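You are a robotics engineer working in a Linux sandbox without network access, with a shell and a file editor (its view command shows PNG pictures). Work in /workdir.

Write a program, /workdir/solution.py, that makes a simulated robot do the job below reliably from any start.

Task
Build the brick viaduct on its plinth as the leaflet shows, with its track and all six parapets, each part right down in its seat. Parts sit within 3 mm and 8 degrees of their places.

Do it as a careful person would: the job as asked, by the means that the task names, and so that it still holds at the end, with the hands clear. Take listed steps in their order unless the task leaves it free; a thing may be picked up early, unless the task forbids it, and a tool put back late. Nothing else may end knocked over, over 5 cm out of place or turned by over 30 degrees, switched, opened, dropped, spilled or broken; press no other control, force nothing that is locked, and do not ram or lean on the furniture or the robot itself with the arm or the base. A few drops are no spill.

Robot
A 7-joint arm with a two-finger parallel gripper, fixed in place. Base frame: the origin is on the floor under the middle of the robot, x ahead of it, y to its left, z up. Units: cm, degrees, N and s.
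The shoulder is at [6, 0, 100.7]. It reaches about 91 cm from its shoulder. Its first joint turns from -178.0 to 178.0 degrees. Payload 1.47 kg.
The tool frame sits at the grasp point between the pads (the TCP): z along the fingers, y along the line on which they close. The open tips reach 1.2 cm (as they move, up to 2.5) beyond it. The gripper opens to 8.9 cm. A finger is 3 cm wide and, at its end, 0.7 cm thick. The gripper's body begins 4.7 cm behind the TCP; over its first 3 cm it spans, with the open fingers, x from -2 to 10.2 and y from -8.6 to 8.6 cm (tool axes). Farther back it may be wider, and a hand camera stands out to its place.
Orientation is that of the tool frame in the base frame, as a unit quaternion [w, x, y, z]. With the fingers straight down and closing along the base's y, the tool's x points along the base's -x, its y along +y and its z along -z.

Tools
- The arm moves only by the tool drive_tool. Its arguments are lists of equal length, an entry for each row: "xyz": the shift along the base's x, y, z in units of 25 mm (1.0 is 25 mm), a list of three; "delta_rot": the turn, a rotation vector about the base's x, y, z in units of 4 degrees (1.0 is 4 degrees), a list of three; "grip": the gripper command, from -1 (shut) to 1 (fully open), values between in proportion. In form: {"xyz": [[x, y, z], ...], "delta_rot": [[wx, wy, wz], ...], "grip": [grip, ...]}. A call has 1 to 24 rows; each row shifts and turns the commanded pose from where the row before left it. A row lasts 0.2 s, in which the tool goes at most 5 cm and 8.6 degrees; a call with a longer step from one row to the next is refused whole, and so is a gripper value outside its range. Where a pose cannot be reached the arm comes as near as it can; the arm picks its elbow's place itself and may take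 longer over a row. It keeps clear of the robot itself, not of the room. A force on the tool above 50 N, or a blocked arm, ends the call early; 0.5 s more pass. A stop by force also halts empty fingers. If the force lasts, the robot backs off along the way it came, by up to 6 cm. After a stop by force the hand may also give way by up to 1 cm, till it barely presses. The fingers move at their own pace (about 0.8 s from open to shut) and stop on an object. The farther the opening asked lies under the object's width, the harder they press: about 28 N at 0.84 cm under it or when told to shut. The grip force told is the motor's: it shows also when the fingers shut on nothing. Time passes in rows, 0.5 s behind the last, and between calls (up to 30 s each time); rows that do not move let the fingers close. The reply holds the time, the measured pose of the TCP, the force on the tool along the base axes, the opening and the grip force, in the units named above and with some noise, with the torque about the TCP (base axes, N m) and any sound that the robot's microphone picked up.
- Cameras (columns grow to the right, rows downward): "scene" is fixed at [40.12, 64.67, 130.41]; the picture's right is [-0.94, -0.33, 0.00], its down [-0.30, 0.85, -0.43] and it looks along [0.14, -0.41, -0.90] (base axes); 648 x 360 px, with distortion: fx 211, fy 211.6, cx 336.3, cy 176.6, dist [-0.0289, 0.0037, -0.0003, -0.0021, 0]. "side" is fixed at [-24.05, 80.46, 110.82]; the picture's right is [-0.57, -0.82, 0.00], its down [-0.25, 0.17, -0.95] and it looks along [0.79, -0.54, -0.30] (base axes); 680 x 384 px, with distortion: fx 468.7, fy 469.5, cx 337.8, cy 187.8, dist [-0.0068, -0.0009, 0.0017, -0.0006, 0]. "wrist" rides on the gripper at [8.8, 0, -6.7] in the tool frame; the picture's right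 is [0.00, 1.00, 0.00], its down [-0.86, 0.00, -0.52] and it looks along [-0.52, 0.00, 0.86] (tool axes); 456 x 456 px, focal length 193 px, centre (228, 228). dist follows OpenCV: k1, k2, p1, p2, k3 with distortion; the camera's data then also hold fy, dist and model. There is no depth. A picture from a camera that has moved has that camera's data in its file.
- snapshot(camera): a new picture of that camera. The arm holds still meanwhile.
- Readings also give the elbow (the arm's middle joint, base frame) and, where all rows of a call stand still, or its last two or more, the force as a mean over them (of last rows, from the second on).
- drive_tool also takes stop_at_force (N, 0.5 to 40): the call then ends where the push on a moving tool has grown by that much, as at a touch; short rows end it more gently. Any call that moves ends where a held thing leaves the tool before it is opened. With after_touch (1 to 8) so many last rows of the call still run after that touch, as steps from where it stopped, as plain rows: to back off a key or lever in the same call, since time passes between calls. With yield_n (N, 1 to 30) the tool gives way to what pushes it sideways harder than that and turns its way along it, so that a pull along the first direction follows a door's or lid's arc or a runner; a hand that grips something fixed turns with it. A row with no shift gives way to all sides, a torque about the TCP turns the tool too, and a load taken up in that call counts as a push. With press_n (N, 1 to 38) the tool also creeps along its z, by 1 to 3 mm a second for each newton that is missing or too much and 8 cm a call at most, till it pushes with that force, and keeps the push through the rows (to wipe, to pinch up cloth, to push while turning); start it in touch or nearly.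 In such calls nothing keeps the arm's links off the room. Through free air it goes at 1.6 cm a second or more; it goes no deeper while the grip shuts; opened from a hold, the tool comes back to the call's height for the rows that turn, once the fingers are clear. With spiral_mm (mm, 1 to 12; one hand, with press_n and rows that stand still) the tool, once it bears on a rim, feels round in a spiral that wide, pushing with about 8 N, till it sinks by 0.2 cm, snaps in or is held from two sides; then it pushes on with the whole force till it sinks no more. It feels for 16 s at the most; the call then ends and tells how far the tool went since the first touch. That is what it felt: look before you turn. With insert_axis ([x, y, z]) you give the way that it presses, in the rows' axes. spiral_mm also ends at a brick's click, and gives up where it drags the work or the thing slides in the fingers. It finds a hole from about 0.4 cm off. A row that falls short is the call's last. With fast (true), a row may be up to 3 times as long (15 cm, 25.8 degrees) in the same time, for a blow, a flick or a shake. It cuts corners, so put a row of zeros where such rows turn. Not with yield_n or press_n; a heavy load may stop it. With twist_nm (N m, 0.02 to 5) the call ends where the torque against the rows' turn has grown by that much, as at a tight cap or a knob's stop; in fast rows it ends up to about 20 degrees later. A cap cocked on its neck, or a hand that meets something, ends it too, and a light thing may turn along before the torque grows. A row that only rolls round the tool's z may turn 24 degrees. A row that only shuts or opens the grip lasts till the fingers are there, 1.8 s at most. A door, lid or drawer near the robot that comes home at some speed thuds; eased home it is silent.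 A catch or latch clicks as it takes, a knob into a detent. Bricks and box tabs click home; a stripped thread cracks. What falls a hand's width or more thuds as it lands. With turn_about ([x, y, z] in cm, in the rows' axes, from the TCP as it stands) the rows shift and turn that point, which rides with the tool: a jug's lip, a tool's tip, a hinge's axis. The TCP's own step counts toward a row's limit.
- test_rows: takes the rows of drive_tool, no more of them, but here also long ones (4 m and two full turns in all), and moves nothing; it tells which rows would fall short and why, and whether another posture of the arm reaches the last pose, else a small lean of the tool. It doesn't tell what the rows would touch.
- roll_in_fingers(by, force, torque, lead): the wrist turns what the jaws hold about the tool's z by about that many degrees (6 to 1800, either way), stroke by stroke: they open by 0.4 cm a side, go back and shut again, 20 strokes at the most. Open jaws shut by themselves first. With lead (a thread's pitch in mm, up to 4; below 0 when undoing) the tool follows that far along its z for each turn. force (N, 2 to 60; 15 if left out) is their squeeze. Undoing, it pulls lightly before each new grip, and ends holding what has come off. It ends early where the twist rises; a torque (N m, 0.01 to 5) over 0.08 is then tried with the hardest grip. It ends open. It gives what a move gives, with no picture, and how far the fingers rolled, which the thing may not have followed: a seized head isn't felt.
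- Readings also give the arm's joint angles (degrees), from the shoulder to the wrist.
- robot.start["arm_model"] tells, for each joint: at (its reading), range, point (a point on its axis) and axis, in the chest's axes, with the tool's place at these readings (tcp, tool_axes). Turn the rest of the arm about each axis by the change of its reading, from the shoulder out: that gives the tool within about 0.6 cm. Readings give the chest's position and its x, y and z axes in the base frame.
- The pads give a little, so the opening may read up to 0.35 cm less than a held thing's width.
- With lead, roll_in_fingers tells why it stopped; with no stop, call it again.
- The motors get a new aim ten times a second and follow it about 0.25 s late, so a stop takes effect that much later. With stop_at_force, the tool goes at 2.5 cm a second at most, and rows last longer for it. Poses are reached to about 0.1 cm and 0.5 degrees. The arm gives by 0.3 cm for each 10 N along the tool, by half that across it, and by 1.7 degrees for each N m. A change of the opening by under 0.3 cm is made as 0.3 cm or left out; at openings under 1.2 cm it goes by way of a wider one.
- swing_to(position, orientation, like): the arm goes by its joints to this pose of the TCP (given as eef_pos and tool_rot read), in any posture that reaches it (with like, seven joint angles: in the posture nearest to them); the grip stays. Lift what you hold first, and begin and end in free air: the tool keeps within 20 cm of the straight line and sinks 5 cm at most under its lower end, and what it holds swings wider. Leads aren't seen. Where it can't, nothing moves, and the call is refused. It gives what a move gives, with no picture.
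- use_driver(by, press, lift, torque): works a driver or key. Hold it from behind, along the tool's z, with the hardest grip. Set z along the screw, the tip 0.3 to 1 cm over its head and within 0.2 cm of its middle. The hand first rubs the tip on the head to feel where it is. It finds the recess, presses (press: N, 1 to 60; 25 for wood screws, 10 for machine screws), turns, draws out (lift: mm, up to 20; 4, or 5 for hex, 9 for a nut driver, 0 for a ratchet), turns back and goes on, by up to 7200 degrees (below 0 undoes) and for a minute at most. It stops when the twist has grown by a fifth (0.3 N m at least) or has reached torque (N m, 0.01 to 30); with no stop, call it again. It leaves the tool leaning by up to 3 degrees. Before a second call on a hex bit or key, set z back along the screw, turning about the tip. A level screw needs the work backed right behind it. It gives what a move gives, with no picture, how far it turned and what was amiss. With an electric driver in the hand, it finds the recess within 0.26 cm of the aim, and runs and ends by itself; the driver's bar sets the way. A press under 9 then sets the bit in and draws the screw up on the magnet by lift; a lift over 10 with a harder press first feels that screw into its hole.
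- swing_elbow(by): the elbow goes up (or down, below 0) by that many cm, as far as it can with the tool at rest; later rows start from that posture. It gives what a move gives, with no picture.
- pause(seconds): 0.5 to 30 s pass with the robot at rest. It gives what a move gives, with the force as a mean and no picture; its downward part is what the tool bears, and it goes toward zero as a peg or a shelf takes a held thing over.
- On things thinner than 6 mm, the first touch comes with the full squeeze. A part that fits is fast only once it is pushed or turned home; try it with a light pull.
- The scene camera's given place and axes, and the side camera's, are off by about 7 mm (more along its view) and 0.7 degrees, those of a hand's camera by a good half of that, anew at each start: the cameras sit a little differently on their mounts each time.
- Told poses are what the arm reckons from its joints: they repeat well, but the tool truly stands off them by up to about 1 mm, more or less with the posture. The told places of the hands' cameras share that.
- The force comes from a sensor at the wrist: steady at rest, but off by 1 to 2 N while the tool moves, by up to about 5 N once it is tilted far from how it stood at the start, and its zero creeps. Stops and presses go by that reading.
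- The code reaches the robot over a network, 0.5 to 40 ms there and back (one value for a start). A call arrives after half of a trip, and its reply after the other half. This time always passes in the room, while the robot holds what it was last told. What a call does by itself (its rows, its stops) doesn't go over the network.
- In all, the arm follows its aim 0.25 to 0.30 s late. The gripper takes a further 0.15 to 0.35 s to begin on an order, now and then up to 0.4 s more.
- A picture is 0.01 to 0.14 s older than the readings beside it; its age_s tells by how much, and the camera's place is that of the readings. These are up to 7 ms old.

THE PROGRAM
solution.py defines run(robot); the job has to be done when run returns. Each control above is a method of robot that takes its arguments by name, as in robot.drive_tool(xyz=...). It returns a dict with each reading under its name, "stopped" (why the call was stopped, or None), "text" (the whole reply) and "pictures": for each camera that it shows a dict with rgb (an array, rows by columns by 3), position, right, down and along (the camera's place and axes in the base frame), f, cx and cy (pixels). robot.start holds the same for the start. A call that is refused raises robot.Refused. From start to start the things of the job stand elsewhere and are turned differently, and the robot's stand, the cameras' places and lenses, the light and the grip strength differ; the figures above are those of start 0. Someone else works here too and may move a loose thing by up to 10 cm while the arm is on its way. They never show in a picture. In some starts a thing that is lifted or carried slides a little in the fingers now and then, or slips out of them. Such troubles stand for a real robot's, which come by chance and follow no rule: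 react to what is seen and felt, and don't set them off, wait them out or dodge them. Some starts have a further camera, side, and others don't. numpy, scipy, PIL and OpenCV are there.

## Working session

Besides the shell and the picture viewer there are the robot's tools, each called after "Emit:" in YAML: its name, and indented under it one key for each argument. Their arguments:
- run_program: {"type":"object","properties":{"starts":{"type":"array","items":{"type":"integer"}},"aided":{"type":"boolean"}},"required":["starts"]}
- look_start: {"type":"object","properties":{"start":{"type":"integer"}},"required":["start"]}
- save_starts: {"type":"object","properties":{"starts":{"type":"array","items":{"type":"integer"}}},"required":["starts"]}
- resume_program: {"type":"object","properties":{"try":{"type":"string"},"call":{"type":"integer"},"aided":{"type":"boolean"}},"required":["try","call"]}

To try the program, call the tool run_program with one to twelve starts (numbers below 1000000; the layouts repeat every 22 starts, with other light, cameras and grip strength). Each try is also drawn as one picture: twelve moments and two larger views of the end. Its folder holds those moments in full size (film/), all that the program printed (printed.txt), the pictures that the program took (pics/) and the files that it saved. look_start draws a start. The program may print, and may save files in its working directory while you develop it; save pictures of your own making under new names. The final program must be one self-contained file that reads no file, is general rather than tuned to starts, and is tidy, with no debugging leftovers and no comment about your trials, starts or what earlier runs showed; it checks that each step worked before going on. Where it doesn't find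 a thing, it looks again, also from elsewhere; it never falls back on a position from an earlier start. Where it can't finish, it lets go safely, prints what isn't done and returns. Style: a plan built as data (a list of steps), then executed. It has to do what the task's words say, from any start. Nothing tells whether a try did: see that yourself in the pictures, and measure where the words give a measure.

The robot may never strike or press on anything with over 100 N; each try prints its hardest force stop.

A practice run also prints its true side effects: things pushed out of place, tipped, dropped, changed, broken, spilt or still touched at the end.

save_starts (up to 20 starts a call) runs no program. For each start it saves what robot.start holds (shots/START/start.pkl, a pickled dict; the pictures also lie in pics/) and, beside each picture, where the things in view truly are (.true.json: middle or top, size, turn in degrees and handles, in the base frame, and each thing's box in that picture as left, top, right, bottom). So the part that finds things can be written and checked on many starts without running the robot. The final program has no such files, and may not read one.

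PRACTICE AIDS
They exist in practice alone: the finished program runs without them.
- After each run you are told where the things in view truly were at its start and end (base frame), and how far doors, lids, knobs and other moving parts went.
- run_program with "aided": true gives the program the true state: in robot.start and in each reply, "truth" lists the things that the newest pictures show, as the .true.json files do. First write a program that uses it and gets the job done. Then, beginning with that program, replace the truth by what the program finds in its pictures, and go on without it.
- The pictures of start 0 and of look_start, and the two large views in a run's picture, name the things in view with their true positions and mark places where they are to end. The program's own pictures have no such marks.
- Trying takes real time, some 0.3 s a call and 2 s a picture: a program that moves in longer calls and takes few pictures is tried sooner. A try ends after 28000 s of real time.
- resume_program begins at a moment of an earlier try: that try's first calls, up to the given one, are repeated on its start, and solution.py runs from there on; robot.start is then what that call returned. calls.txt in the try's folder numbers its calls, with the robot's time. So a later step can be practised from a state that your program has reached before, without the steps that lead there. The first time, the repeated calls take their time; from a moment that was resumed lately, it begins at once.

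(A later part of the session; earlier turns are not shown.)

```bash
cd /workdir; cat src/e_find.py
```

```text
# ------------------------------------------------------------------------------- finding parts

AREA = np.array([(-62.0, -24.0), (62.0, 20.0)])
HUES = np.array([0, 0.25 + 0.255j, 0.48 + 0.36j, 0.28 + 0.42j, 0, 0.38 + 0.56j, 0.03 + 1j])
LEVELS = (-BOARD_THICKNESS, 0.0, 0.7, 2.2)
FACES = [np.eye(4), spin(X, 90), spin(Y, 90)]


def palette_of(site, views):
    """The chroma of each material in this light, from that of the board, the lawn and the table."""
    def median(xs, ys, z):
        points = apply(site, np.array(list(itertools.product(xs, ys, [z])), float))
        seen = np.concatenate([view.at(view.chroma, points[view.shows(points)]) for view in views])
        return np.median(seen.real) + 1j * np.median(seen.imag)

    board = median(range(-17, 18, 2), (-11, -9, -7, 7, 9), 0)
    palette = board + HUES * abs(median(range(-17, 18, 2), (-4, 4), 2.2) - board)
    palette[TABLE] = median((-49, -47, -45, 45, 47, 49), range(-22, 12, 2), -BOARD_THICKNESS)
    return palette


def leaflet_at(site, x, y, yaw):
    return site @ shift(x, y, -BOARD_THICKNESS) @ spin(Z, yaw) @ spin(X, -30)


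def spot_leaflet(site, views, palette):
    """The leaflet's pose: its foot is the line behind the board with table before it and none on it."""
    poses = np.array([leaflet_at(site, *place) for place in itertools.product(
        np.arange(-5, 5.1, 1), np.arange(12.5, 21, 0.25), np.arange(-9, 9.1, 1))])
    foot, scores = np.outer(np.linspace(-20.5, 20.5, 42), X), 0
    for view in views:
        table = np.exp(-0.5 * (np.abs(view.chroma - palette[TABLE]) / 0.08) ** 2)
        before, on = (view.pixels_under(poses, foot + offset) for offset in ((0, -0.35, -0.2), (0, 0, 0.4)))
        scores += ((table[before] - table[on]) * view.free[before] * view.free[on]).sum(1)
    return poses[scores.argmax()]


def levelled(body, height):
    """The body set flat on its lowest face at that height."""
    axes = body.pose[:3, :3]
    up = np.abs(axes[2]).argmax()
    body = body.at(about(body.middle, aligning(axes[:, up] * np.sign(axes[2, up]), Z)) @ body.pose)
    return body.at(shift(0, 0, height - body.bottom) @ body.pose)


def turned_over(body):
    """The poses that fill the same room as the body's but differ from it."""
    axes = (X, Y, Z) if body.kind == "abutment" else (X,)
    return [body.at(body.pose @ about(body.shape.middle, spin(axis, 180))) for axis in axes]


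def plausible(body, colour, support):
    """A parapet's thin sides take on the colour of what is near them."""
    return support > 0.45 and colour > (-0.35 if body.kind == "parapet" else 0.2 if support < 0.65 else 0)


class Ground:
    """The height, in the site, of what loose parts can rest on."""
    CELL = 0.05

    def __init__(self, site, bodies):
        self.to_cells = np.diag([1 / self.CELL, 1 / self.CELL, 1, 1]) @ shift(*-AREA[0], 0) @ invert(site)
        heights = np.full(np.int32((AREA[1] - AREA[0]) / self.CELL)[::-1], -BOARD_THICKNESS, np.float32)
        boxes = [apply(self.to_cells @ body.pose, corners) for body in [Body(BOARD_TILES, site)] + list(bodies)
                 for corners in box_corners(body.shape.boxes)]
        for corners in sorted(boxes, key=lambda box: box[:, 2].max()):
            cv2.fillConvexPoly(heights, cv2.convexHull(np.int32(corners[:, :2])), corners[:, 2].max())
        self.lowest, self.highest = cv2.erode(heights, np.ones((7, 7))), cv2.dilate(heights, np.ones((7, 7)))

    def allow_for(self, body):
        """Lets things rest on a loose part, too."""
        corners, top = apply(self.to_cells @ body.pose, box_corners(body.shape.hull)), np.zeros_like(self.highest, np.uint8)
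        cv2.fillConvexPoly(top, cv2.convexHull(np.int32(corners[:, :2])), 1)
        self.highest[top > 0] = np.maximum(self.highest[top > 0], corners[:, 2].max())

    def height_at(self, x, y):
        column, row = np.int32((np.clip((x, y), AREA[0], AREA[1] - 1) - AREA[0]) / self.CELL)
        return round(float(self.lowest[row, column]), 2)

    def depth(self, shape, poses):
        """How far the shape is sunk at each of the poses; below zero it floats."""
        matrices = self.to_cells @ poses
        x, y, z = (matrices[:, :3, :3] @ shape.edges[::2, 0].T + matrices[:, :3, 3:]).transpose(1, 0, 2)
        cells = y.astype(int).clip(0, len(self.lowest) - 1), x.astype(int).clip(0, self.lowest.shape[1] - 1)
        return (self.lowest[cells] - z).max(1).clip(0) - (z - self.highest[cells]).min(1).clip(0)

    def misfit(self, body):
        return abs(self.depth(body.shape, body.pose[None])[0])

    def rested(self, body, eye):
        """The body moved along the line of sight from the eye till it rests on the ground."""
        ray = eye - body.middle
        return body.at(shift(ray / ray[2] * self.depth(body.shape, body.pose[None])[0]) @ body.pose)


class Evidence:
    """Tells for each pixel how much better a part's material fits it than what is known to be there."""

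    def __init__(self, world, views, known, grounded=True):
        self.site, self.palette, self.leaflet = world.site, world.palette, world.leaflet
        self.views, self.known, self.tops, self.best_views = views, list(known), {}, {}
        self.gains = {view: self._gain_of(view) for view in views}
        self.ground = Ground(self.site, known) if grounded else None
        self.slots = [part("parapet", self.site @ shift(x, y, 0.3)) for x in (25.6, 37.4) for y in (-9, -13, -17)]

    def _paint(self, view):
        """The material that each pixel should show, and the height of the top of the box that it belongs to."""
        paint, tops = np.full(view.free.shape, 255, np.uint8), np.zeros_like(view.free)
        for x, y in itertools.product(range(-64, 64, 8), range(-24, 24, 8)):
            view.fill(paint, apply(self.site, CORNERS * (8, 8, 0) + (x, y, -BOARD_THICKNESS)), TABLE)
        for x, z in itertools.product(range(-24, 24, 8), range(0, 32, 4)):
            view.fill(paint, apply(self.leaflet.pose, CORNERS * (8, 0, 4) + (x, 0, z)), 255)
        boxes = [(apply(body.pose, corners), material) for body in [Body(BOARD_TILES, self.site)] + self.known
                 for corners, material in zip(box_corners(body.shape.boxes), body.shape.materials)]
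        for corners, material in sorted(boxes, key=lambda box: box[0][:, 2].max()):
            view.fill(paint, corners, material)
            view.fill(tops, corners, max(corners[:, 2].max() - self.site[2, 3], 0))
        return paint, tops

    def _gain_of(self, view):
        redder = np.maximum(view.chroma.real - self.palette[BRICK].real - 0.03, 0)
        chroma = (view.chroma - redder * (1 + 0.16j)).astype(np.complex64)
        noise = 1.5 / view.tone[..., 1] ** 2

        def likeness(colour, spread):
            return np.exp(-0.5 * (np.abs(chroma - colour) / (spread + noise)) ** 2)

        paint, self.tops[view] = self._paint(view)
        colours = self.palette.astype(np.complex64)
        first, second = (colours[np.minimum(change(paint, np.ones((3, 3))), GRASS)] for change in (cv2.erode, cv2.dilate))
        blend = np.clip(((chroma - first) * np.conj(second - first)).real / (np.abs(second - first) ** 2 + 1e-6), 0, 1)
        behind = np.where(paint <= GRASS, 0.25 + likeness(first + blend * (second - first), 0.03),
                          0.5 + 0.7 * likeness(colours[GRAVEL], 0.05))
        gain = np.zeros((STONE + 1, *paint.shape), np.float32)
        for material in (GRAVEL, BRICK, STONE):
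            fit = 0.1 + likeness(colours[material], 0.07 if material == BRICK else 0.05)
            gain[material] = (fit - behind) / (fit + behind) * view.trust * view.free
        gain[BOARD] = view.free
        return gain

    def explain(self, body):
        """Takes the pixels of a body that has been found out of the evidence."""
        self.known.append(body)
        self.ground.allow_for(body)
        for view, gain in self.gains.items():
            covered = np.zeros_like(view.free)
            for corners in box_corners(body.shape.boxes):
                view.fill(covered, apply(body.pose, corners), 1)
            gain[:, cv2.dilate(covered, np.ones((3, 3))) > 0] = 0

    def views_on(self, body):
        """The few views that show most of the place where the body is."""
        cell = tuple(np.round(body.middle[:2] / 6))
        if cell not in self.best_views:
            points = np.r_[6 * np.array(cell), self.site[2, 3]] + np.vstack([CORNERS * 8, CORNERS * 4 + 2]) - (4, 4, 0)
            skin = body.shape.skin[0] + 0.01 * body.shape.skin[1]
            self.best_views[cell] = sorted(self.views, key=lambda view: -(
                view.shows(points) / np.linalg.norm(points - view.eye, axis=1) ** 2
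            ).sum() * (0.1 + view.unhidden(body, skin[::4], self.known).mean()))[:6]
        return self.best_views[cell]

    def weigh(self, body, poses):
        """For poses near the body's: the colour evidence, the area seen and the edge evidence."""
        points, normals, materials, area = body.shape.skin
        colour, seen, lines = np.zeros((3, len(poses)))
        for view in self.views_on(body):
            gain = self.gains[view]
            to_eye = np.einsum("nji,nj->ni", poses[:, :3, :3], view.eye - poses[:, :3, 3]) - body.shape.middle
            front = view.unhidden(body, points + 0.01 * normals, self.known)
            facing = area * np.maximum(unit(to_eye) @ normals[front].T, 0)
            rows, columns = view.pixels_under(poses, points[front])
            colour += (gain[materials[front], rows, columns] * facing).sum(1)
            seen += (gain[BOARD, rows, columns] * facing).sum(1)
            edge, across, _ = view.edges_of(body, self.known)
            rows, columns = view.pixels_under(poses, edge)
            lines += ((view.grain[rows, columns] * gain[BOARD, rows, columns]) @ (across @ (1, -1j)) ** 2).real
        return colour, seen, lines * body.shape.step

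    def score(self, body, poses=None):
        poses = body.pose[None] if poses is None else poses
        colour, seen, lines = self.weigh(body, poses)
        misfit = (np.abs(self.ground.depth(body.shape, poses)) - 0.15).clip(0, 2) if self.ground else 0
        return colour + 0.15 * lines - 0.4 * seen * misfit

    def seeds(self, kind, area, count, cell=0.4):
        """Rough poses where the pictures agree on something of the part's colour and size."""
        shape = SHAPES[kind]
        size = tuple(np.int32((area[1] - area[0]) / cell))
        images = [np.dstack([gain[np.unique(shape.materials)].max(0), gain[BOARD], self.tops[view]])
                  for view, gain in self.gains.items()]

        @functools.cache
        def layer(z):
            plane = self.site @ shift(*area[0], z) @ np.diag([cell, cell, 1, 1])
            flats = (view.flatten(image, plane, size) for view, image in zip(self.views, images))
            total = sum(flat[..., :2] * (flat[..., 2:] < max(z, 0) + 1.5) for flat in flats)
            return total[..., 0] / (total[..., 1] + 1)

        heights, across, found = np.arange(-0.9, 30, 0.6), np.arange(-18, 19) * cell, []
        for face, level in itertools.product(FACES, {*LEVELS, *(self.ground.height_at(x, 1.6) for x in (-9, 0, 9))}):
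            length, width, height = np.abs(face[:3, :3]) @ shape.size
            if height > 4 * min(length, width) and kind != "pier":
                continue
            slab = np.mean([layer(z) for z in heights[(heights > level) & (heights < level + max(height, 0.7))]], 0)
            matches = np.array([cv2.filter2D(slab, -1, np.float32(
                (np.abs(across * np.cos(yaw) + across[:, None] * np.sin(yaw)) < length / 2)
                & (np.abs(across[:, None] * np.cos(yaw) - across * np.sin(yaw)) < width / 2)))
                for yaw in np.radians(range(0, 180, 10))]) * cell ** 2 / (length * width)
            best = matches.max(0)
            for row, column in zip(*np.nonzero((best > 0.02) & (best == cv2.dilate(best, np.ones((7, 7)))))):
                place = np.r_[area[0] + cell * np.array([column, row]), level + height / 2]
                if level < 1 or (np.abs(place[:2]) < PLINTH.hull[1, :2]).all():
                    turn = spin(Z, 10 * matches[:, row, column].argmax()) @ face
                    found.append((best[row, column], part(kind, self.site @ shift(place) @ turn @ shift(-shape.middle))))
        found = [body for _, body in sorted(found, key=lambda item: -item[0])[:12 * count]]
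        chosen = []
        for body in sorted(found, key=lambda body: -self.score(body)[0]):
            if sum(np.linalg.norm(body.middle - other.middle) < 3 for other in chosen) < 2:
                chosen.append(body)
        return chosen[:2 * count]

    def search(self, body, pivot=None, reach=0.6, rounds=6):
        """Climbs to the best pose near a rough one; with a pivot, only across and about that axis."""
        lever = np.linalg.norm(body.shape.size * (1 - np.eye(3)), axis=1) / 2
        axis = np.arange(3) == pivot
        spread = np.diag(np.r_[np.ones(3), 1 / lever] * reach * (np.r_[~axis, axis] if axis.any() else 1)) ** 2
        for _ in range(rounds):
            steps = RANDOM.multivariate_normal(np.zeros(6), spread, 60 if axis.any() else 150)
            motions = np.tile(np.eye(4), (len(steps), 1, 1))
            motions[:, :3, :3], motions[:, :3, 3] = Rotation.from_rotvec(steps[:, 3:]).as_matrix(), steps[:, :3]
            scores = self.score(body, body.pose @ about(body.shape.middle, motions))
            best = steps[np.argsort(-scores)[:len(steps) // 10]]
            body = body.at(body.pose @ about(body.shape.middle, twist(best.mean(0))))
            spread = 0.25 * spread + 0.75 * best.T @ best / len(best)
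        return body

    def settle(self, body):
        """Fits the edges, either way up, and flat on whatever it may stand on if that fits as well."""
        views = self.views_on(body)
        ways = sorted([body] + turned_over(body), key=lambda way: -self.score(way)[0] * (1 + 0.05 * way.pose[2, 2]))[:2]
        ways += [self.search(way, rounds=10) for way in ways]
        fits = [fit_edges(way, views, self.known, radii=(2, 1.5, 1.5)) for way in ways]
        eye = np.mean([view.eye for view in views], 0)
        fits += [fit_edges(self.ground.rested(way, eye), views, self.known, (1, 1, 0.01, 1, 1, 15), radii=(2, 1.5))
                 for way, _ in fits if 0.15 < self.ground.misfit(way) < 2]
        flats = []
        for (way, _), level in itertools.product(fits, LEVELS):
            flat = levelled(way, self.site[2, 3] + level)
            if (flat.distance(way) < 0.9 and self.ground.misfit(flat) < 0.06
                    and all(flat.distance(other) > 0.15 for other in flats)):
                flats.append(flat)
        for flat in flats:
            flat, support = fit_edges(flat, views, self.known, LEVEL, radii=(2, 1.5, 1.5))
            fits.append((flat, support + 0.1))
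        for slot in self.slots:
            if body.kind == "parapet" and abs(body.pose[2, 2]) > 0.9 and np.linalg.norm(slot.middle - body.middle) < 1:
                flat, support = fit_edges(slot, views, self.known, np.multiply(LEVEL, 0.1), radii=(2, 1.5))
                fits.append((flat, support + 0.2))

        def merit(fit):
            colour, seen, _ = self.weigh(fit[0], fit[0].pose[None])
            misfit = self.ground.misfit(fit[0])
            return fit[1] + 0.5 * colour[0] / (seen[0] + 1e-6) - 0.5 * max(misfit - 0.12, 0) + 0.08 * fit[0].pose[2, 2]
        return max(fits, key=merit)[0]

    def quality(self, body):
        """How well the colours and the edges bear a body out, each from 0 to 1, and the area seen."""
        colour, seen, _ = self.weigh(body, body.pose[None])
        support = fit_edges(body, self.views_on(body), self.known, (0.01,) * 6, radii=(2,))[1]
        return colour[0] / (0.6 * seen[0] + 1e-6), support, seen[0]

    def belies(self, body):
        """Whether the place of a body is in plain view, and the body is not there."""
        colour, support, seen = self.quality(body)
        if DEBUG: DEBUG('seen', body, round(colour, 2), round(support, 2), round(seen / body.shape.face, 1))
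        return seen > 2 * body.shape.face and not plausible(body, colour, support)

    def leanings(self, body):
        """The best two poses found from starts at which the part leans, as it may on something else."""
        axes = [axis for axis in body.pose[:3, :3].T if abs(axis[2]) < 0.8]
        starts = [way.at(about(way.middle, spin(axis, tilt)) @ way.pose)
                  for way in [body] + turned_over(body) * (body.kind == "abutment") for axis in axes for tilt in (-22, 22)]
        return sorted((self.search(start, reach=0.9, rounds=8) for start in starts), key=lambda way: -self.score(way)[0])[:2]

    def confirm(self, *rivals):
        """The best of these readings of one thing, if the pictures bear it out; it then counts as known."""
        readings = sorted(map(self.settle, rivals), key=lambda body: -self.score(body)[0])
        colour, support, _ = self.quality(readings[0])
        if support < 0.6 and colour > 0.05:
            readings += [self.settle(way) for reading in readings[:2] for way in self.leanings(reading)]
        body = max(readings, key=lambda body: self.score(body)[0] * (0.5 + self.quality(body)[1]))
        colour, support, seen = self.quality(body)
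        if DEBUG: DEBUG(self, body)
        if plausible(body, colour, support) and seen > 0.8 * body.shape.face:
            self.explain(body)
            return body
        return None

    def find(self, missing, area, likely):
        """Looks for the missing kinds, also at likely poses: big parts before parapets, the plainest first."""
        found = []
        for group in ([kind for kind in missing if kind != "parapet"], [kind for kind in missing if kind == "parapet"]):
            wanted = None
            while group and len(group) != wanted:
                wanted = len(group)
                rough = [self.search(seed, np.abs(seed.pose[2, :3]).argmax()) for kind in sorted(set(group))
                         for seed in self.seeds(kind, area, group.count(kind) + 1)] + self.slots + likely
                while rough := [body for body in rough if body.kind in group
                                and all(clearance(body.hull(), other.hull()) > -0.4 for other in found)]:
                    scores, rough = zip(*sorted(((self.score(body)[0], body) for body in rough), key=lambda pair: -pair[0]))
                    if scores[0] < 0:
                        break
                    rivals = [rough[0]] + [body for score, body in zip(scores[1:], rough[1:]) if score > 0.4 * scores[0]
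                                           and clearance(body.hull(), rough[0].hull()) < -0.4][:3]
                    rough = [body for body in rough if body not in rivals]
                    if body := self.confirm(*rivals):
                        found.append(body)
                        group.remove(body.kind)
        return found

DEBUG=None
```

```bash
cd /workdir; cat src/f_arm.py src/g_world.py
```

```text
# ------------------------------------------------------------------------------------- the arm

class Setback(Exception):
    """Something went otherwise than planned; it names the body, if any, that needs a fresh look."""

    def __init__(self, message, body=None):
        super().__init__(message)
        self.body = body


class Arm:
    """The arm's kinematics, with the elbow up and in the arm's plane."""
    DRIVEN = [0, 1, 3, 4, 5, 6]

    def __init__(self, start):
        model, chest = start["arm_model"], frame(np.transpose(start["chest axes"]), start["chest position"])
        self.zero, self.limits = np.array(model["at"]), np.array(model["range"]) + (5, -5)
        self.limits[3] = 42, 158
        self.points, self.axes = apply(chest, np.array(model["point"])), np.array(model["axis"]) @ chest[:3, :3].T
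        self.tool = chest @ frame(np.transpose(model["tool_axes"]), model["tcp"])

    def forward(self, angles):
        """The tool's pose, and each joint's place and axis."""
        pose, points, axes = np.eye(4), np.empty((7, 3)), np.empty((7, 3))
        for joint, (point, axis, angle) in enumerate(zip(self.points, self.axes, angles - self.zero)):
            points[joint], axes[joint] = apply(pose, point), pose[:3, :3] @ axis
            turn = spin(axis, angle)
            turn[:3, 3] = point - turn[:3, :3] @ point
            pose = pose @ turn
        return pose @ self.tool, points, axes

    def solve(self, pose, near=None):
        """Joint angles for the pose, or None."""
        if near is None:
            x, y = (pose[:3, 3] - 25 * pose[:3, 2] - self.points[0])[:2]
            angles = np.array([np.degrees(np.arctan2(y, x)), 10, 0, 100, 0, 70, 0])
            tool, _, axes = self.forward(angles)
            angles[6] = turn_between(aligning(tool[:3, 2], pose[:3, 2]) @ tool, pose) @ pose[:3, 2] * (axes[6] @ tool[:3, 2])
        else:
            angles = np.array(near, float)
        for _ in range(25):
            tool, points, axes = self.forward(angles)
            error = np.r_[pose[:3, 3] - tool[:3, 3], 30 * cv2.Rodrigues(pose[:3, :3] @ tool[:3, :3].T)[0][:, 0]]
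            if np.abs(error).max() < 0.03:
                angles[6] = (angles[6] + 180) % 360 - 180 if near is None else angles[6]
                return angles if ((angles > self.limits[:, 0]) & (angles < self.limits[:, 1])).all() else None
            moves = np.hstack([np.cross(axes, tool[:3, 3] - points), 30 * axes])[self.DRIVEN]
            step = np.degrees(moves @ np.linalg.solve(moves.T @ moves + np.eye(6), error))
            angles[self.DRIVEN] += step * min(1, 25 / np.abs(step).max())
            angles[3] = min(angles[3], self.limits[3, 1] + 1)
            if angles[3] < self.limits[3, 0] - 15:
                break
        return None

    def strain(self, angles):
        """A cost for postures that are nearly stretched, folded or wound up."""
        return max(angles[3] - 145, 55 - angles[3], 20 - abs(angles[5]), abs(angles[6]) - 155, 0) / 15

    def forearm(self, angles):
        _, points, axes = self.forward(angles)
        along = points[4] - points[3]
        pose = frame(np.column_stack([np.cross(axes[3], unit(along)), axes[3], unit(along)]), points[3])
        return solids(np.array([[(-5.5, -7, 0), (5.5, 7, np.linalg.norm(along) + 5)]]), pose)

    def rise(self, pose, angles, height):
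        """Poses and angles on a way straight up to that height, drawn in where the reach ends."""
        way = [(pose, angles)]
        while pose[2, 3] < height - 0.5:
            inward = unit((self.points[0] - pose[:3, 3]) * (1, 1, 0))
            for pull in (0, 0.7, 1.5, 3, -1.5):
                above = shift(pull * inward + min(3, height - pose[2, 3]) * Z) @ pose
                if (solved := self.solve(above, angles)) is not None:
                    break
            else:
                break
            pose, angles = above, solved
            way.append((pose, angles))
        return way


def between(start, end, step=1.0):
    """Poses along the straight way from one pose to another, ends included."""
    move, turn = end[:3, 3] - start[:3, 3], turn_between(start, end)
    count = int(np.ceil(max(np.linalg.norm(move) / step, np.linalg.norm(turn) / 8, 1e-3)))
    return [shift(share * move) @ about(start[:3, 3], spin(turn, share)) @ start for share in np.linspace(0, 1, count + 1)]


class Hand:
    """Moves the hand, and keeps the commanded pose and what is held (as a body in the tool frame)."""

    def __init__(self, robot):
        self.robot, self.arm, self.reading = robot, Arm(robot.start), robot.start
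        self.aim, self.order, self.held = self.pose, OPEN, None

    @property
    def pose(self):
        return pose_of(self.reading)

    @property
    def angles(self):
        return np.array(self.reading["joint angles"])

    @property
    def load(self):
        return self.held.at(self.pose @ self.held.pose)

    def solids(self, poses):
        rows = solids(hand_boxes(self.reading["width"]), poses)
        return rows if self.held is None else np.concatenate([rows, solids(self.held.shape.boxes, poses @ self.held.pose)])

    def _note(self, reading):
        self.reading = reading
        let_slip = reading["width"] < self.order + 0.2 or "left the tool" in (reading["stopped"] or "")
        if self.held is not None and let_slip:
            lost, self.held = self.load, None
            raise Setback(f"a {lost.kind} has left the fingers", lost)

    def _rows(self, rows, **options):
        return self.robot.drive_tool(xyz=[list(move / 2.5) for move, _ in rows],
                                     delta_rot=[list(turn / 4) for _, turn in rows],
                                     grip=[2 * self.order / OPEN - 1] * len(rows), **options)

    def drive(self, *goals, step=4.0, touch=None):
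        """Goes straight from pose to pose. With touch, it ends at that force, and tells whether it did."""
        way = [self.aim]
        for goal in goals:
            way += between(way[-1], goal, step)[1:]
        for first in range(0, len(way) - 1, 24):
            leg = way[first:first + 25]
            reading = self._rows([(b[:3, 3] - a[:3, 3], turn_between(a, b)) for a, b in itertools.pairwise(leg)],
                                 **({"stop_at_force": touch} if touch else {}))
            self.aim, reached = leg[-1], pose_of(reading)
            if touch and reading["stopped"]:
                along = unit(leg[-1][:3, 3] - leg[0][:3, 3])
                self.aim = shift(along * (along @ (reached - self.aim)[:3, 3])) @ self.aim
            elif reading["stopped"] or np.linalg.norm((reached - self.aim)[:3, 3]) > 1:
                self.aim = reached
                self._note(reading)
                raise Setback("the hand fell short")
            self._note(reading)
            if reading["stopped"]:
                return True
        return False

    def nudge(self, *offset, **options):
        return self.drive(shift(*offset) @ self.aim, **options)

    def sink_to(self, level, beyond=0.4):
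        """Sinks till it touches, gently near the level where that is due; tells how much higher it was."""
        for stop, step in ((level + 1.0, 0.3), (level - beyond, 0.12)):
            if self.aim[2, 3] > stop + 0.1 and self.nudge(0, 0, stop - self.aim[2, 3], step=step, touch=2.5):
                return self.pose[2, 3] - level
        return -np.inf

    def feel(self, obstacles, beyond=0.4):
        """Sinks onto the obstacles; tells how much higher they are than thought."""
        rows, level = self.solids(self.aim), self.aim[2, 3]
        while (gap := clearance(rows, obstacles)) > 0.003:
            rows[:, 0, 2] -= gap
            level -= gap
        return self.sink_to(level, beyond)

    def wipe(self, move, force):
        """Slides along while it presses down with that force, and lifts off; tells how far it came."""
        start, count = self.pose, int(np.ceil(np.linalg.norm(move) / 0.5))
        for done in range(0, count, 24):
            if self._rows([(move / count, np.zeros(3))] * min(count - done, 24),
                          press_n=force, insert_axis=[0, 0, -1], stop_at_force=15)["stopped"]:
                break
        self.reading = self._rows([(2.5 * Z, np.zeros(3))] * 2)
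        self.aim = self.pose
        return (self.aim - start)[:3, 3] * (1, 1, 0)

    def centre_on(self, goal):
        """Goes to a pose and takes out what the arm has missed it by."""
        self.drive(goal, step=2.0)
        miss = (goal - self.pose)[:3, 3]
        if np.linalg.norm(miss[:2]) > 0.06:
            self.nudge(miss)

    def grip(self, opening):
        opening, self.held = float(np.clip(opening, 0, OPEN)), None
        if opening != self.order:
            self.order = opening
            self.reading = self._rows([(np.zeros(3), np.zeros(3))])

    def _swing(self, arc, angles):
        """Swings by the joints to the arc's end, or else follows the arc by rows."""
        x, y, z, w = Rotation.from_matrix(arc[-1][:3, :3]).as_quat()
        try:
            reading = self.robot.swing_to(position=list(arc[-1][:3, 3]), orientation=[w, x, y, z], like=list(angles))
        except self.robot.Refused:
            self.drive(*arc[1:], step=3.5)
            return
        self.aim = pose_of(reading) if reading["stopped"] else arc[-1]
        self._note(reading)
        if reading["stopped"]:
            raise Setback("a swing was stopped")

    def travel(self, goal, obstacles):
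        """Swings to a pose, rising first and sinking last no more than the obstacles need."""
        if (final := self.arm.solve(goal)) is None:
            raise Setback("a pose is out of reach")
        lowest = min(self.aim[2, 3], goal[2, 3])
        for height in lowest + np.arange(0, 37, 4):
            up, down = self.arm.rise(self.aim, self.angles, height), self.arm.rise(goal, final, height)
            start, (top, end) = up[-1][1], down[-1]
            count = int(np.abs(end - start).max() / 4) + 3
            arc = np.array([self.arm.forward(angles)[0] for angles in np.linspace(start, end, count)[:-1]] + [top])
            if clearance(self.solids(arc), obstacles) > (2.0 if count > 8 else 1.2):
                self.drive(*(pose for pose, _ in up[1:]), step=3.5)
                self._swing(arc, end)
                self._descend([pose for pose, _ in down[-2::-1]])
                return
        raise Setback("there is no free way")

    def _descend(self, way):
        """Comes down by these poses; with a load the last two gently, as it may have slid or dropped."""
        gentle = way[-2:] if self.held is not None else []
        self.drive(*way[:len(way) - len(gentle)], step=3.5)
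        if self.drive(*gentle, step=0.5, touch=6):
            raise Setback(f"a {self.held.kind} has met something on its way down", self.load)

    def look(self, mount):
        return wrist_view(self.robot.snapshot(camera="wrist")["pictures"]["wrist"], self.reading, mount)

    def viewpoint(self, target, eye, obstacles):
        """The handiest tool pose that has the camera near the eye and the target clear of the fingers."""
        inward = unit((self.arm.points[0] - eye) * (1, 1, 0))
        for offset in (0, 3 * inward, -4 * inward, 6 * inward + 2 * Z, 5 * Z, 10 * inward + 3 * Z, 15 * inward + 3 * Z):
            options = []
            for heading, tilt in itertools.product(range(0, 360, 20), (0, 12, 24, 36, 48)):
                turn = spin(Z, heading) @ spin(X, 180) @ spin(Y, tilt)
                pose = shift(eye + offset - apply(turn, CAMERA_MOUNT[:3, 3])) @ turn
                x, y, z = apply(invert(pose @ CAMERA_MOUNT), target)
                aside, below = np.degrees(np.arctan2((x, y), z))
                if abs(aside) < 22 and -30 < below < 2:
                    roll = np.linalg.norm(turn_between(self.aim, pose))
                    options.append((abs(aside) / 15 + abs(below + 12) / 15 + tilt / 40 + roll / 70, pose))
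            for _, pose in sorted(options, key=lambda option: option[0]):
                if clearance(self.solids(pose), obstacles) > 2.2 and (angles := self.arm.solve(pose)) is not None:
                    if self.arm.strain(angles) < 0.8:
                        return pose
        return None


# ---------------------------------------------------------------------------- what stands where

SURROUNDINGS = np.array([box for box, _ in block(BOARD_X, BOARD_Y, (-5, 0)) + block(90, (TABLE_FRONT, 70), (-9, -BOARD_THICKNESS))])
UNSEEN = np.array([box for box, _ in block((-62, -17), (-24, 18), (0, 13)) + block((17, 62), (-24, 18), (0, 9))
                   + block(18, 5.2, (0, 2.2)) + block(18, (-18, -13), (0, 1.5))])
VIADUCT_ROOM = np.array([box for box, _ in block(20, 7, (3, 40))])


class World:
    """The site, the loose parts and the seated ones, as the hand camera has seen them."""

    def __init__(self, hand, plan):
        self.hand, self.plan = hand, plan
        self.site, self.mount, self.palette, self.leaflet = None, CAMERA_MOUNT, None, None
        self.loose, self.fresh, self.seated, self.doubted = [], [], {}, set()

    def fixed(self):
        return fixtures(self.site) + list(self.seated.values())

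    def missing(self):
        kinds = [step.kind for step in self.plan]
        for body in self.loose + list(self.seated.values()) + [self.hand.held] * (self.hand.held is not None):
            kinds.remove(body.kind)
        return kinds

    def open_steps(self):
        """The steps that are not done and have all that they rest on."""
        return [step for step in self.plan
                if step.name not in self.seated and all(name in self.seated for name in step.rests_on)]

    def top_steps(self):
        """The steps that are done and that nothing rests on."""
        bearing = [name for step in self.plan if step.name in self.seated for name in step.rests_on]
        return [step for step in self.plan if step.name in self.seated and step.name not in bearing]

    def is_at_viaduct(self, body):
        return clearance(body.hull(), solids(VIADUCT_ROOM, self.site)) < 0

    def obstacles(self, without=()):
        if self.leaflet is None:
            return np.concatenate([solids(SURROUNDINGS, self.site), solids(UNSEEN, self.site),
                                   solids(LEAFLET.boxes, leaflet_at(self.site, 0, 14, 0))])
        return np.concatenate([solids(SURROUNDINGS, self.site), self.leaflet.solids()]
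                              + [body.solids() for body in self.fixed()]
                              + [body.hull() for body in self.loose if body not in without])

    def views_of(self, target, distance, bearings, slant=27):
        """Pictures of a place from these bearings in the site, each that many degrees from overhead."""
        views, obstacles = [], self.obstacles()
        for bearing in bearings:
            direction = self.site[:3, :3] @ apply(spin(Z, bearing) @ spin(Y, slant), Z)
            pose = self.hand.viewpoint(target, target + distance * direction, obstacles)
            if pose is not None:
                self.hand.travel(pose, obstacles)
                views.append(self.hand.look(self.mount))
        return views

    def views_at(self, x, y, distance, bearings):
        return self.views_of(apply(self.site, np.array([x, y, 1.0])), distance, bearings)

    def locate(self, turn):
        """Finds the plinth: roughly from the room's cameras, then from the hand, all round if need be."""
        pictures = self.hand.robot.start["pictures"]
        guesses = [spot_plinth([fixed_view(pictures[name])], (40, 0), 75, range(65, 92, 3), 1.25)[0]
                   for name in ("scene", "side") if name in pictures]
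        guesses += [spin(Z, bearing) @ shift(58, 0, guesses[0][2, 3]) @ spin(Z, -90) for bearing in (0, 45, -45)]
        for self.site in guesses:
            views = self.views_at(0, 0, 34, np.add((-90, 180, 0), turn))
            if len(views) < 2:
                continue
            site, match = spot_plinth(views, self.site[:2, 3], 32, self.site[2, 3] + np.arange(-8, 6, 1.0), 0.6)
            if match > 0.5:
                self.site, self.mount, support = calibrate(site, views)
                if support > 0.4:
                    return views
        raise Setback("the plinth is not to be seen")

    def feel_board(self):
        """Touches the board with the shut fingers, which tells its height better than pictures do."""
        self.hand.grip(0)
        above = self.site @ shift(3, -9.5, 2.5 + tip_reach(0)) @ spin(Z, -90) @ spin(X, 180)
        self.hand.travel(above if self.hand.arm.solve(above) is not None else above @ spin(Z, 90), self.obstacles())
        rise = self.hand.feel(solids(SURROUNDINGS, self.site), beyond=0.8)
        self.hand.nudge(0, 0, 3)
        self.hand.grip(OPEN)
        return self.site[2, 3] + (rise if abs(rise) < 0.6 else 0)

    def tour(self, turn):
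        """Pictures of all the ground on and round the board."""
        all_round = (-90, -20, 50, 130, 200)
        stops = [((36, -5), all_round), ((0, -8), (-90, 90)), ((0, 12), (0, 180)), ((-36, -5), all_round)]
        return [view for (x, y), bearings in stops for view in self.views_at(x, y, 29, np.add(bearings, turn))]

    def explore(self, turn):
        """Finds the board, sets the hand camera by it and finds the parts."""
        views = self.locate(turn)
        height = self.feel_board()
        views += self.tour(turn)
        self.site, self.mount, _ = calibrate(self.site, views, height)
        self.palette = palette_of(self.site, views)
        self.leaflet = Body(LEAFLET, spot_leaflet(self.site, views, self.palette))
        self.review(views, AREA)

    def survey(self, turn):
        """Looks over the whole table anew."""
        self.hand.grip(OPEN)
        self.review(self.tour(turn), AREA)

    def look_over(self, turn):
        """Looks at the viaduct from all sides."""
        self.hand.grip(OPEN)
        views = []
        for x, bearings in ((-9, (-100, 180, 100)), (0, (90, -90)), (9, (-80, 0, 80))):
            views += self.views_of(apply(self.site, np.array([x, 0, 12.0])), 19, np.add(bearings, turn), slant=35)
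        self.review(views, AREA)

    def doubt_seated(self, views):
        """Notes the seated parts that the pictures plainly do not bear out."""
        tops = {step.name: self.seated[step.name] for step in self.top_steps()}
        evidence = Evidence(self, views, [body for body in self.fixed() if body not in tops.values()])
        evidence.known += tops.values()
        self.doubted |= {name for name, body in tops.items() if evidence.belies(body)}

    def review(self, views, area, suspect=None):
        """Checks the parts against the pictures and looks in the area for those that are gone."""
        self.doubt_seated(views)
        evidence = Evidence(self, views, self.fixed())
        before, self.loose = sorted(self.loose, key=lambda body: -body.shape.size.prod()), []
        for body in before:
            if body is not suspect and not evidence.belies(body):
                evidence.explain(body)
                self.loose.append(body)
        self.loose += filter(None, [evidence.confirm(body) for body in before if body not in self.loose])
        seats = [part(step.kind, self.site @ step.place) for step in self.open_steps()]
        self.loose += evidence.find(self.missing(), area, seats)

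    def inspect(self, body, turn=0):
        """Looks closely where a part should be; returns it as now seen, or None if it is not there."""
        self.hand.grip(OPEN)
        x, y, _ = apply(invert(self.site), body.middle)
        fall = body.bottom - self.site[2, 3] - Ground(self.site, self.fixed()).height_at(x, y)
        target = body.middle - Z * fall * (body not in self.loose)
        views = self.views_of(target, 18 + body.shape.size.max() / 3, np.add((-170, -80, 10, 100), turn), slant=32)
        if views:
            self.review(views, np.clip([(x - 16, y - 16), (x + 16, y + 16)], *AREA), body)
        self.fresh = [other for other in self.loose if other.kind == body.kind and np.linalg.norm(other.middle - target) < 3]
        return min(self.fresh, key=lambda other: np.linalg.norm(other.middle - target), default=None)
```

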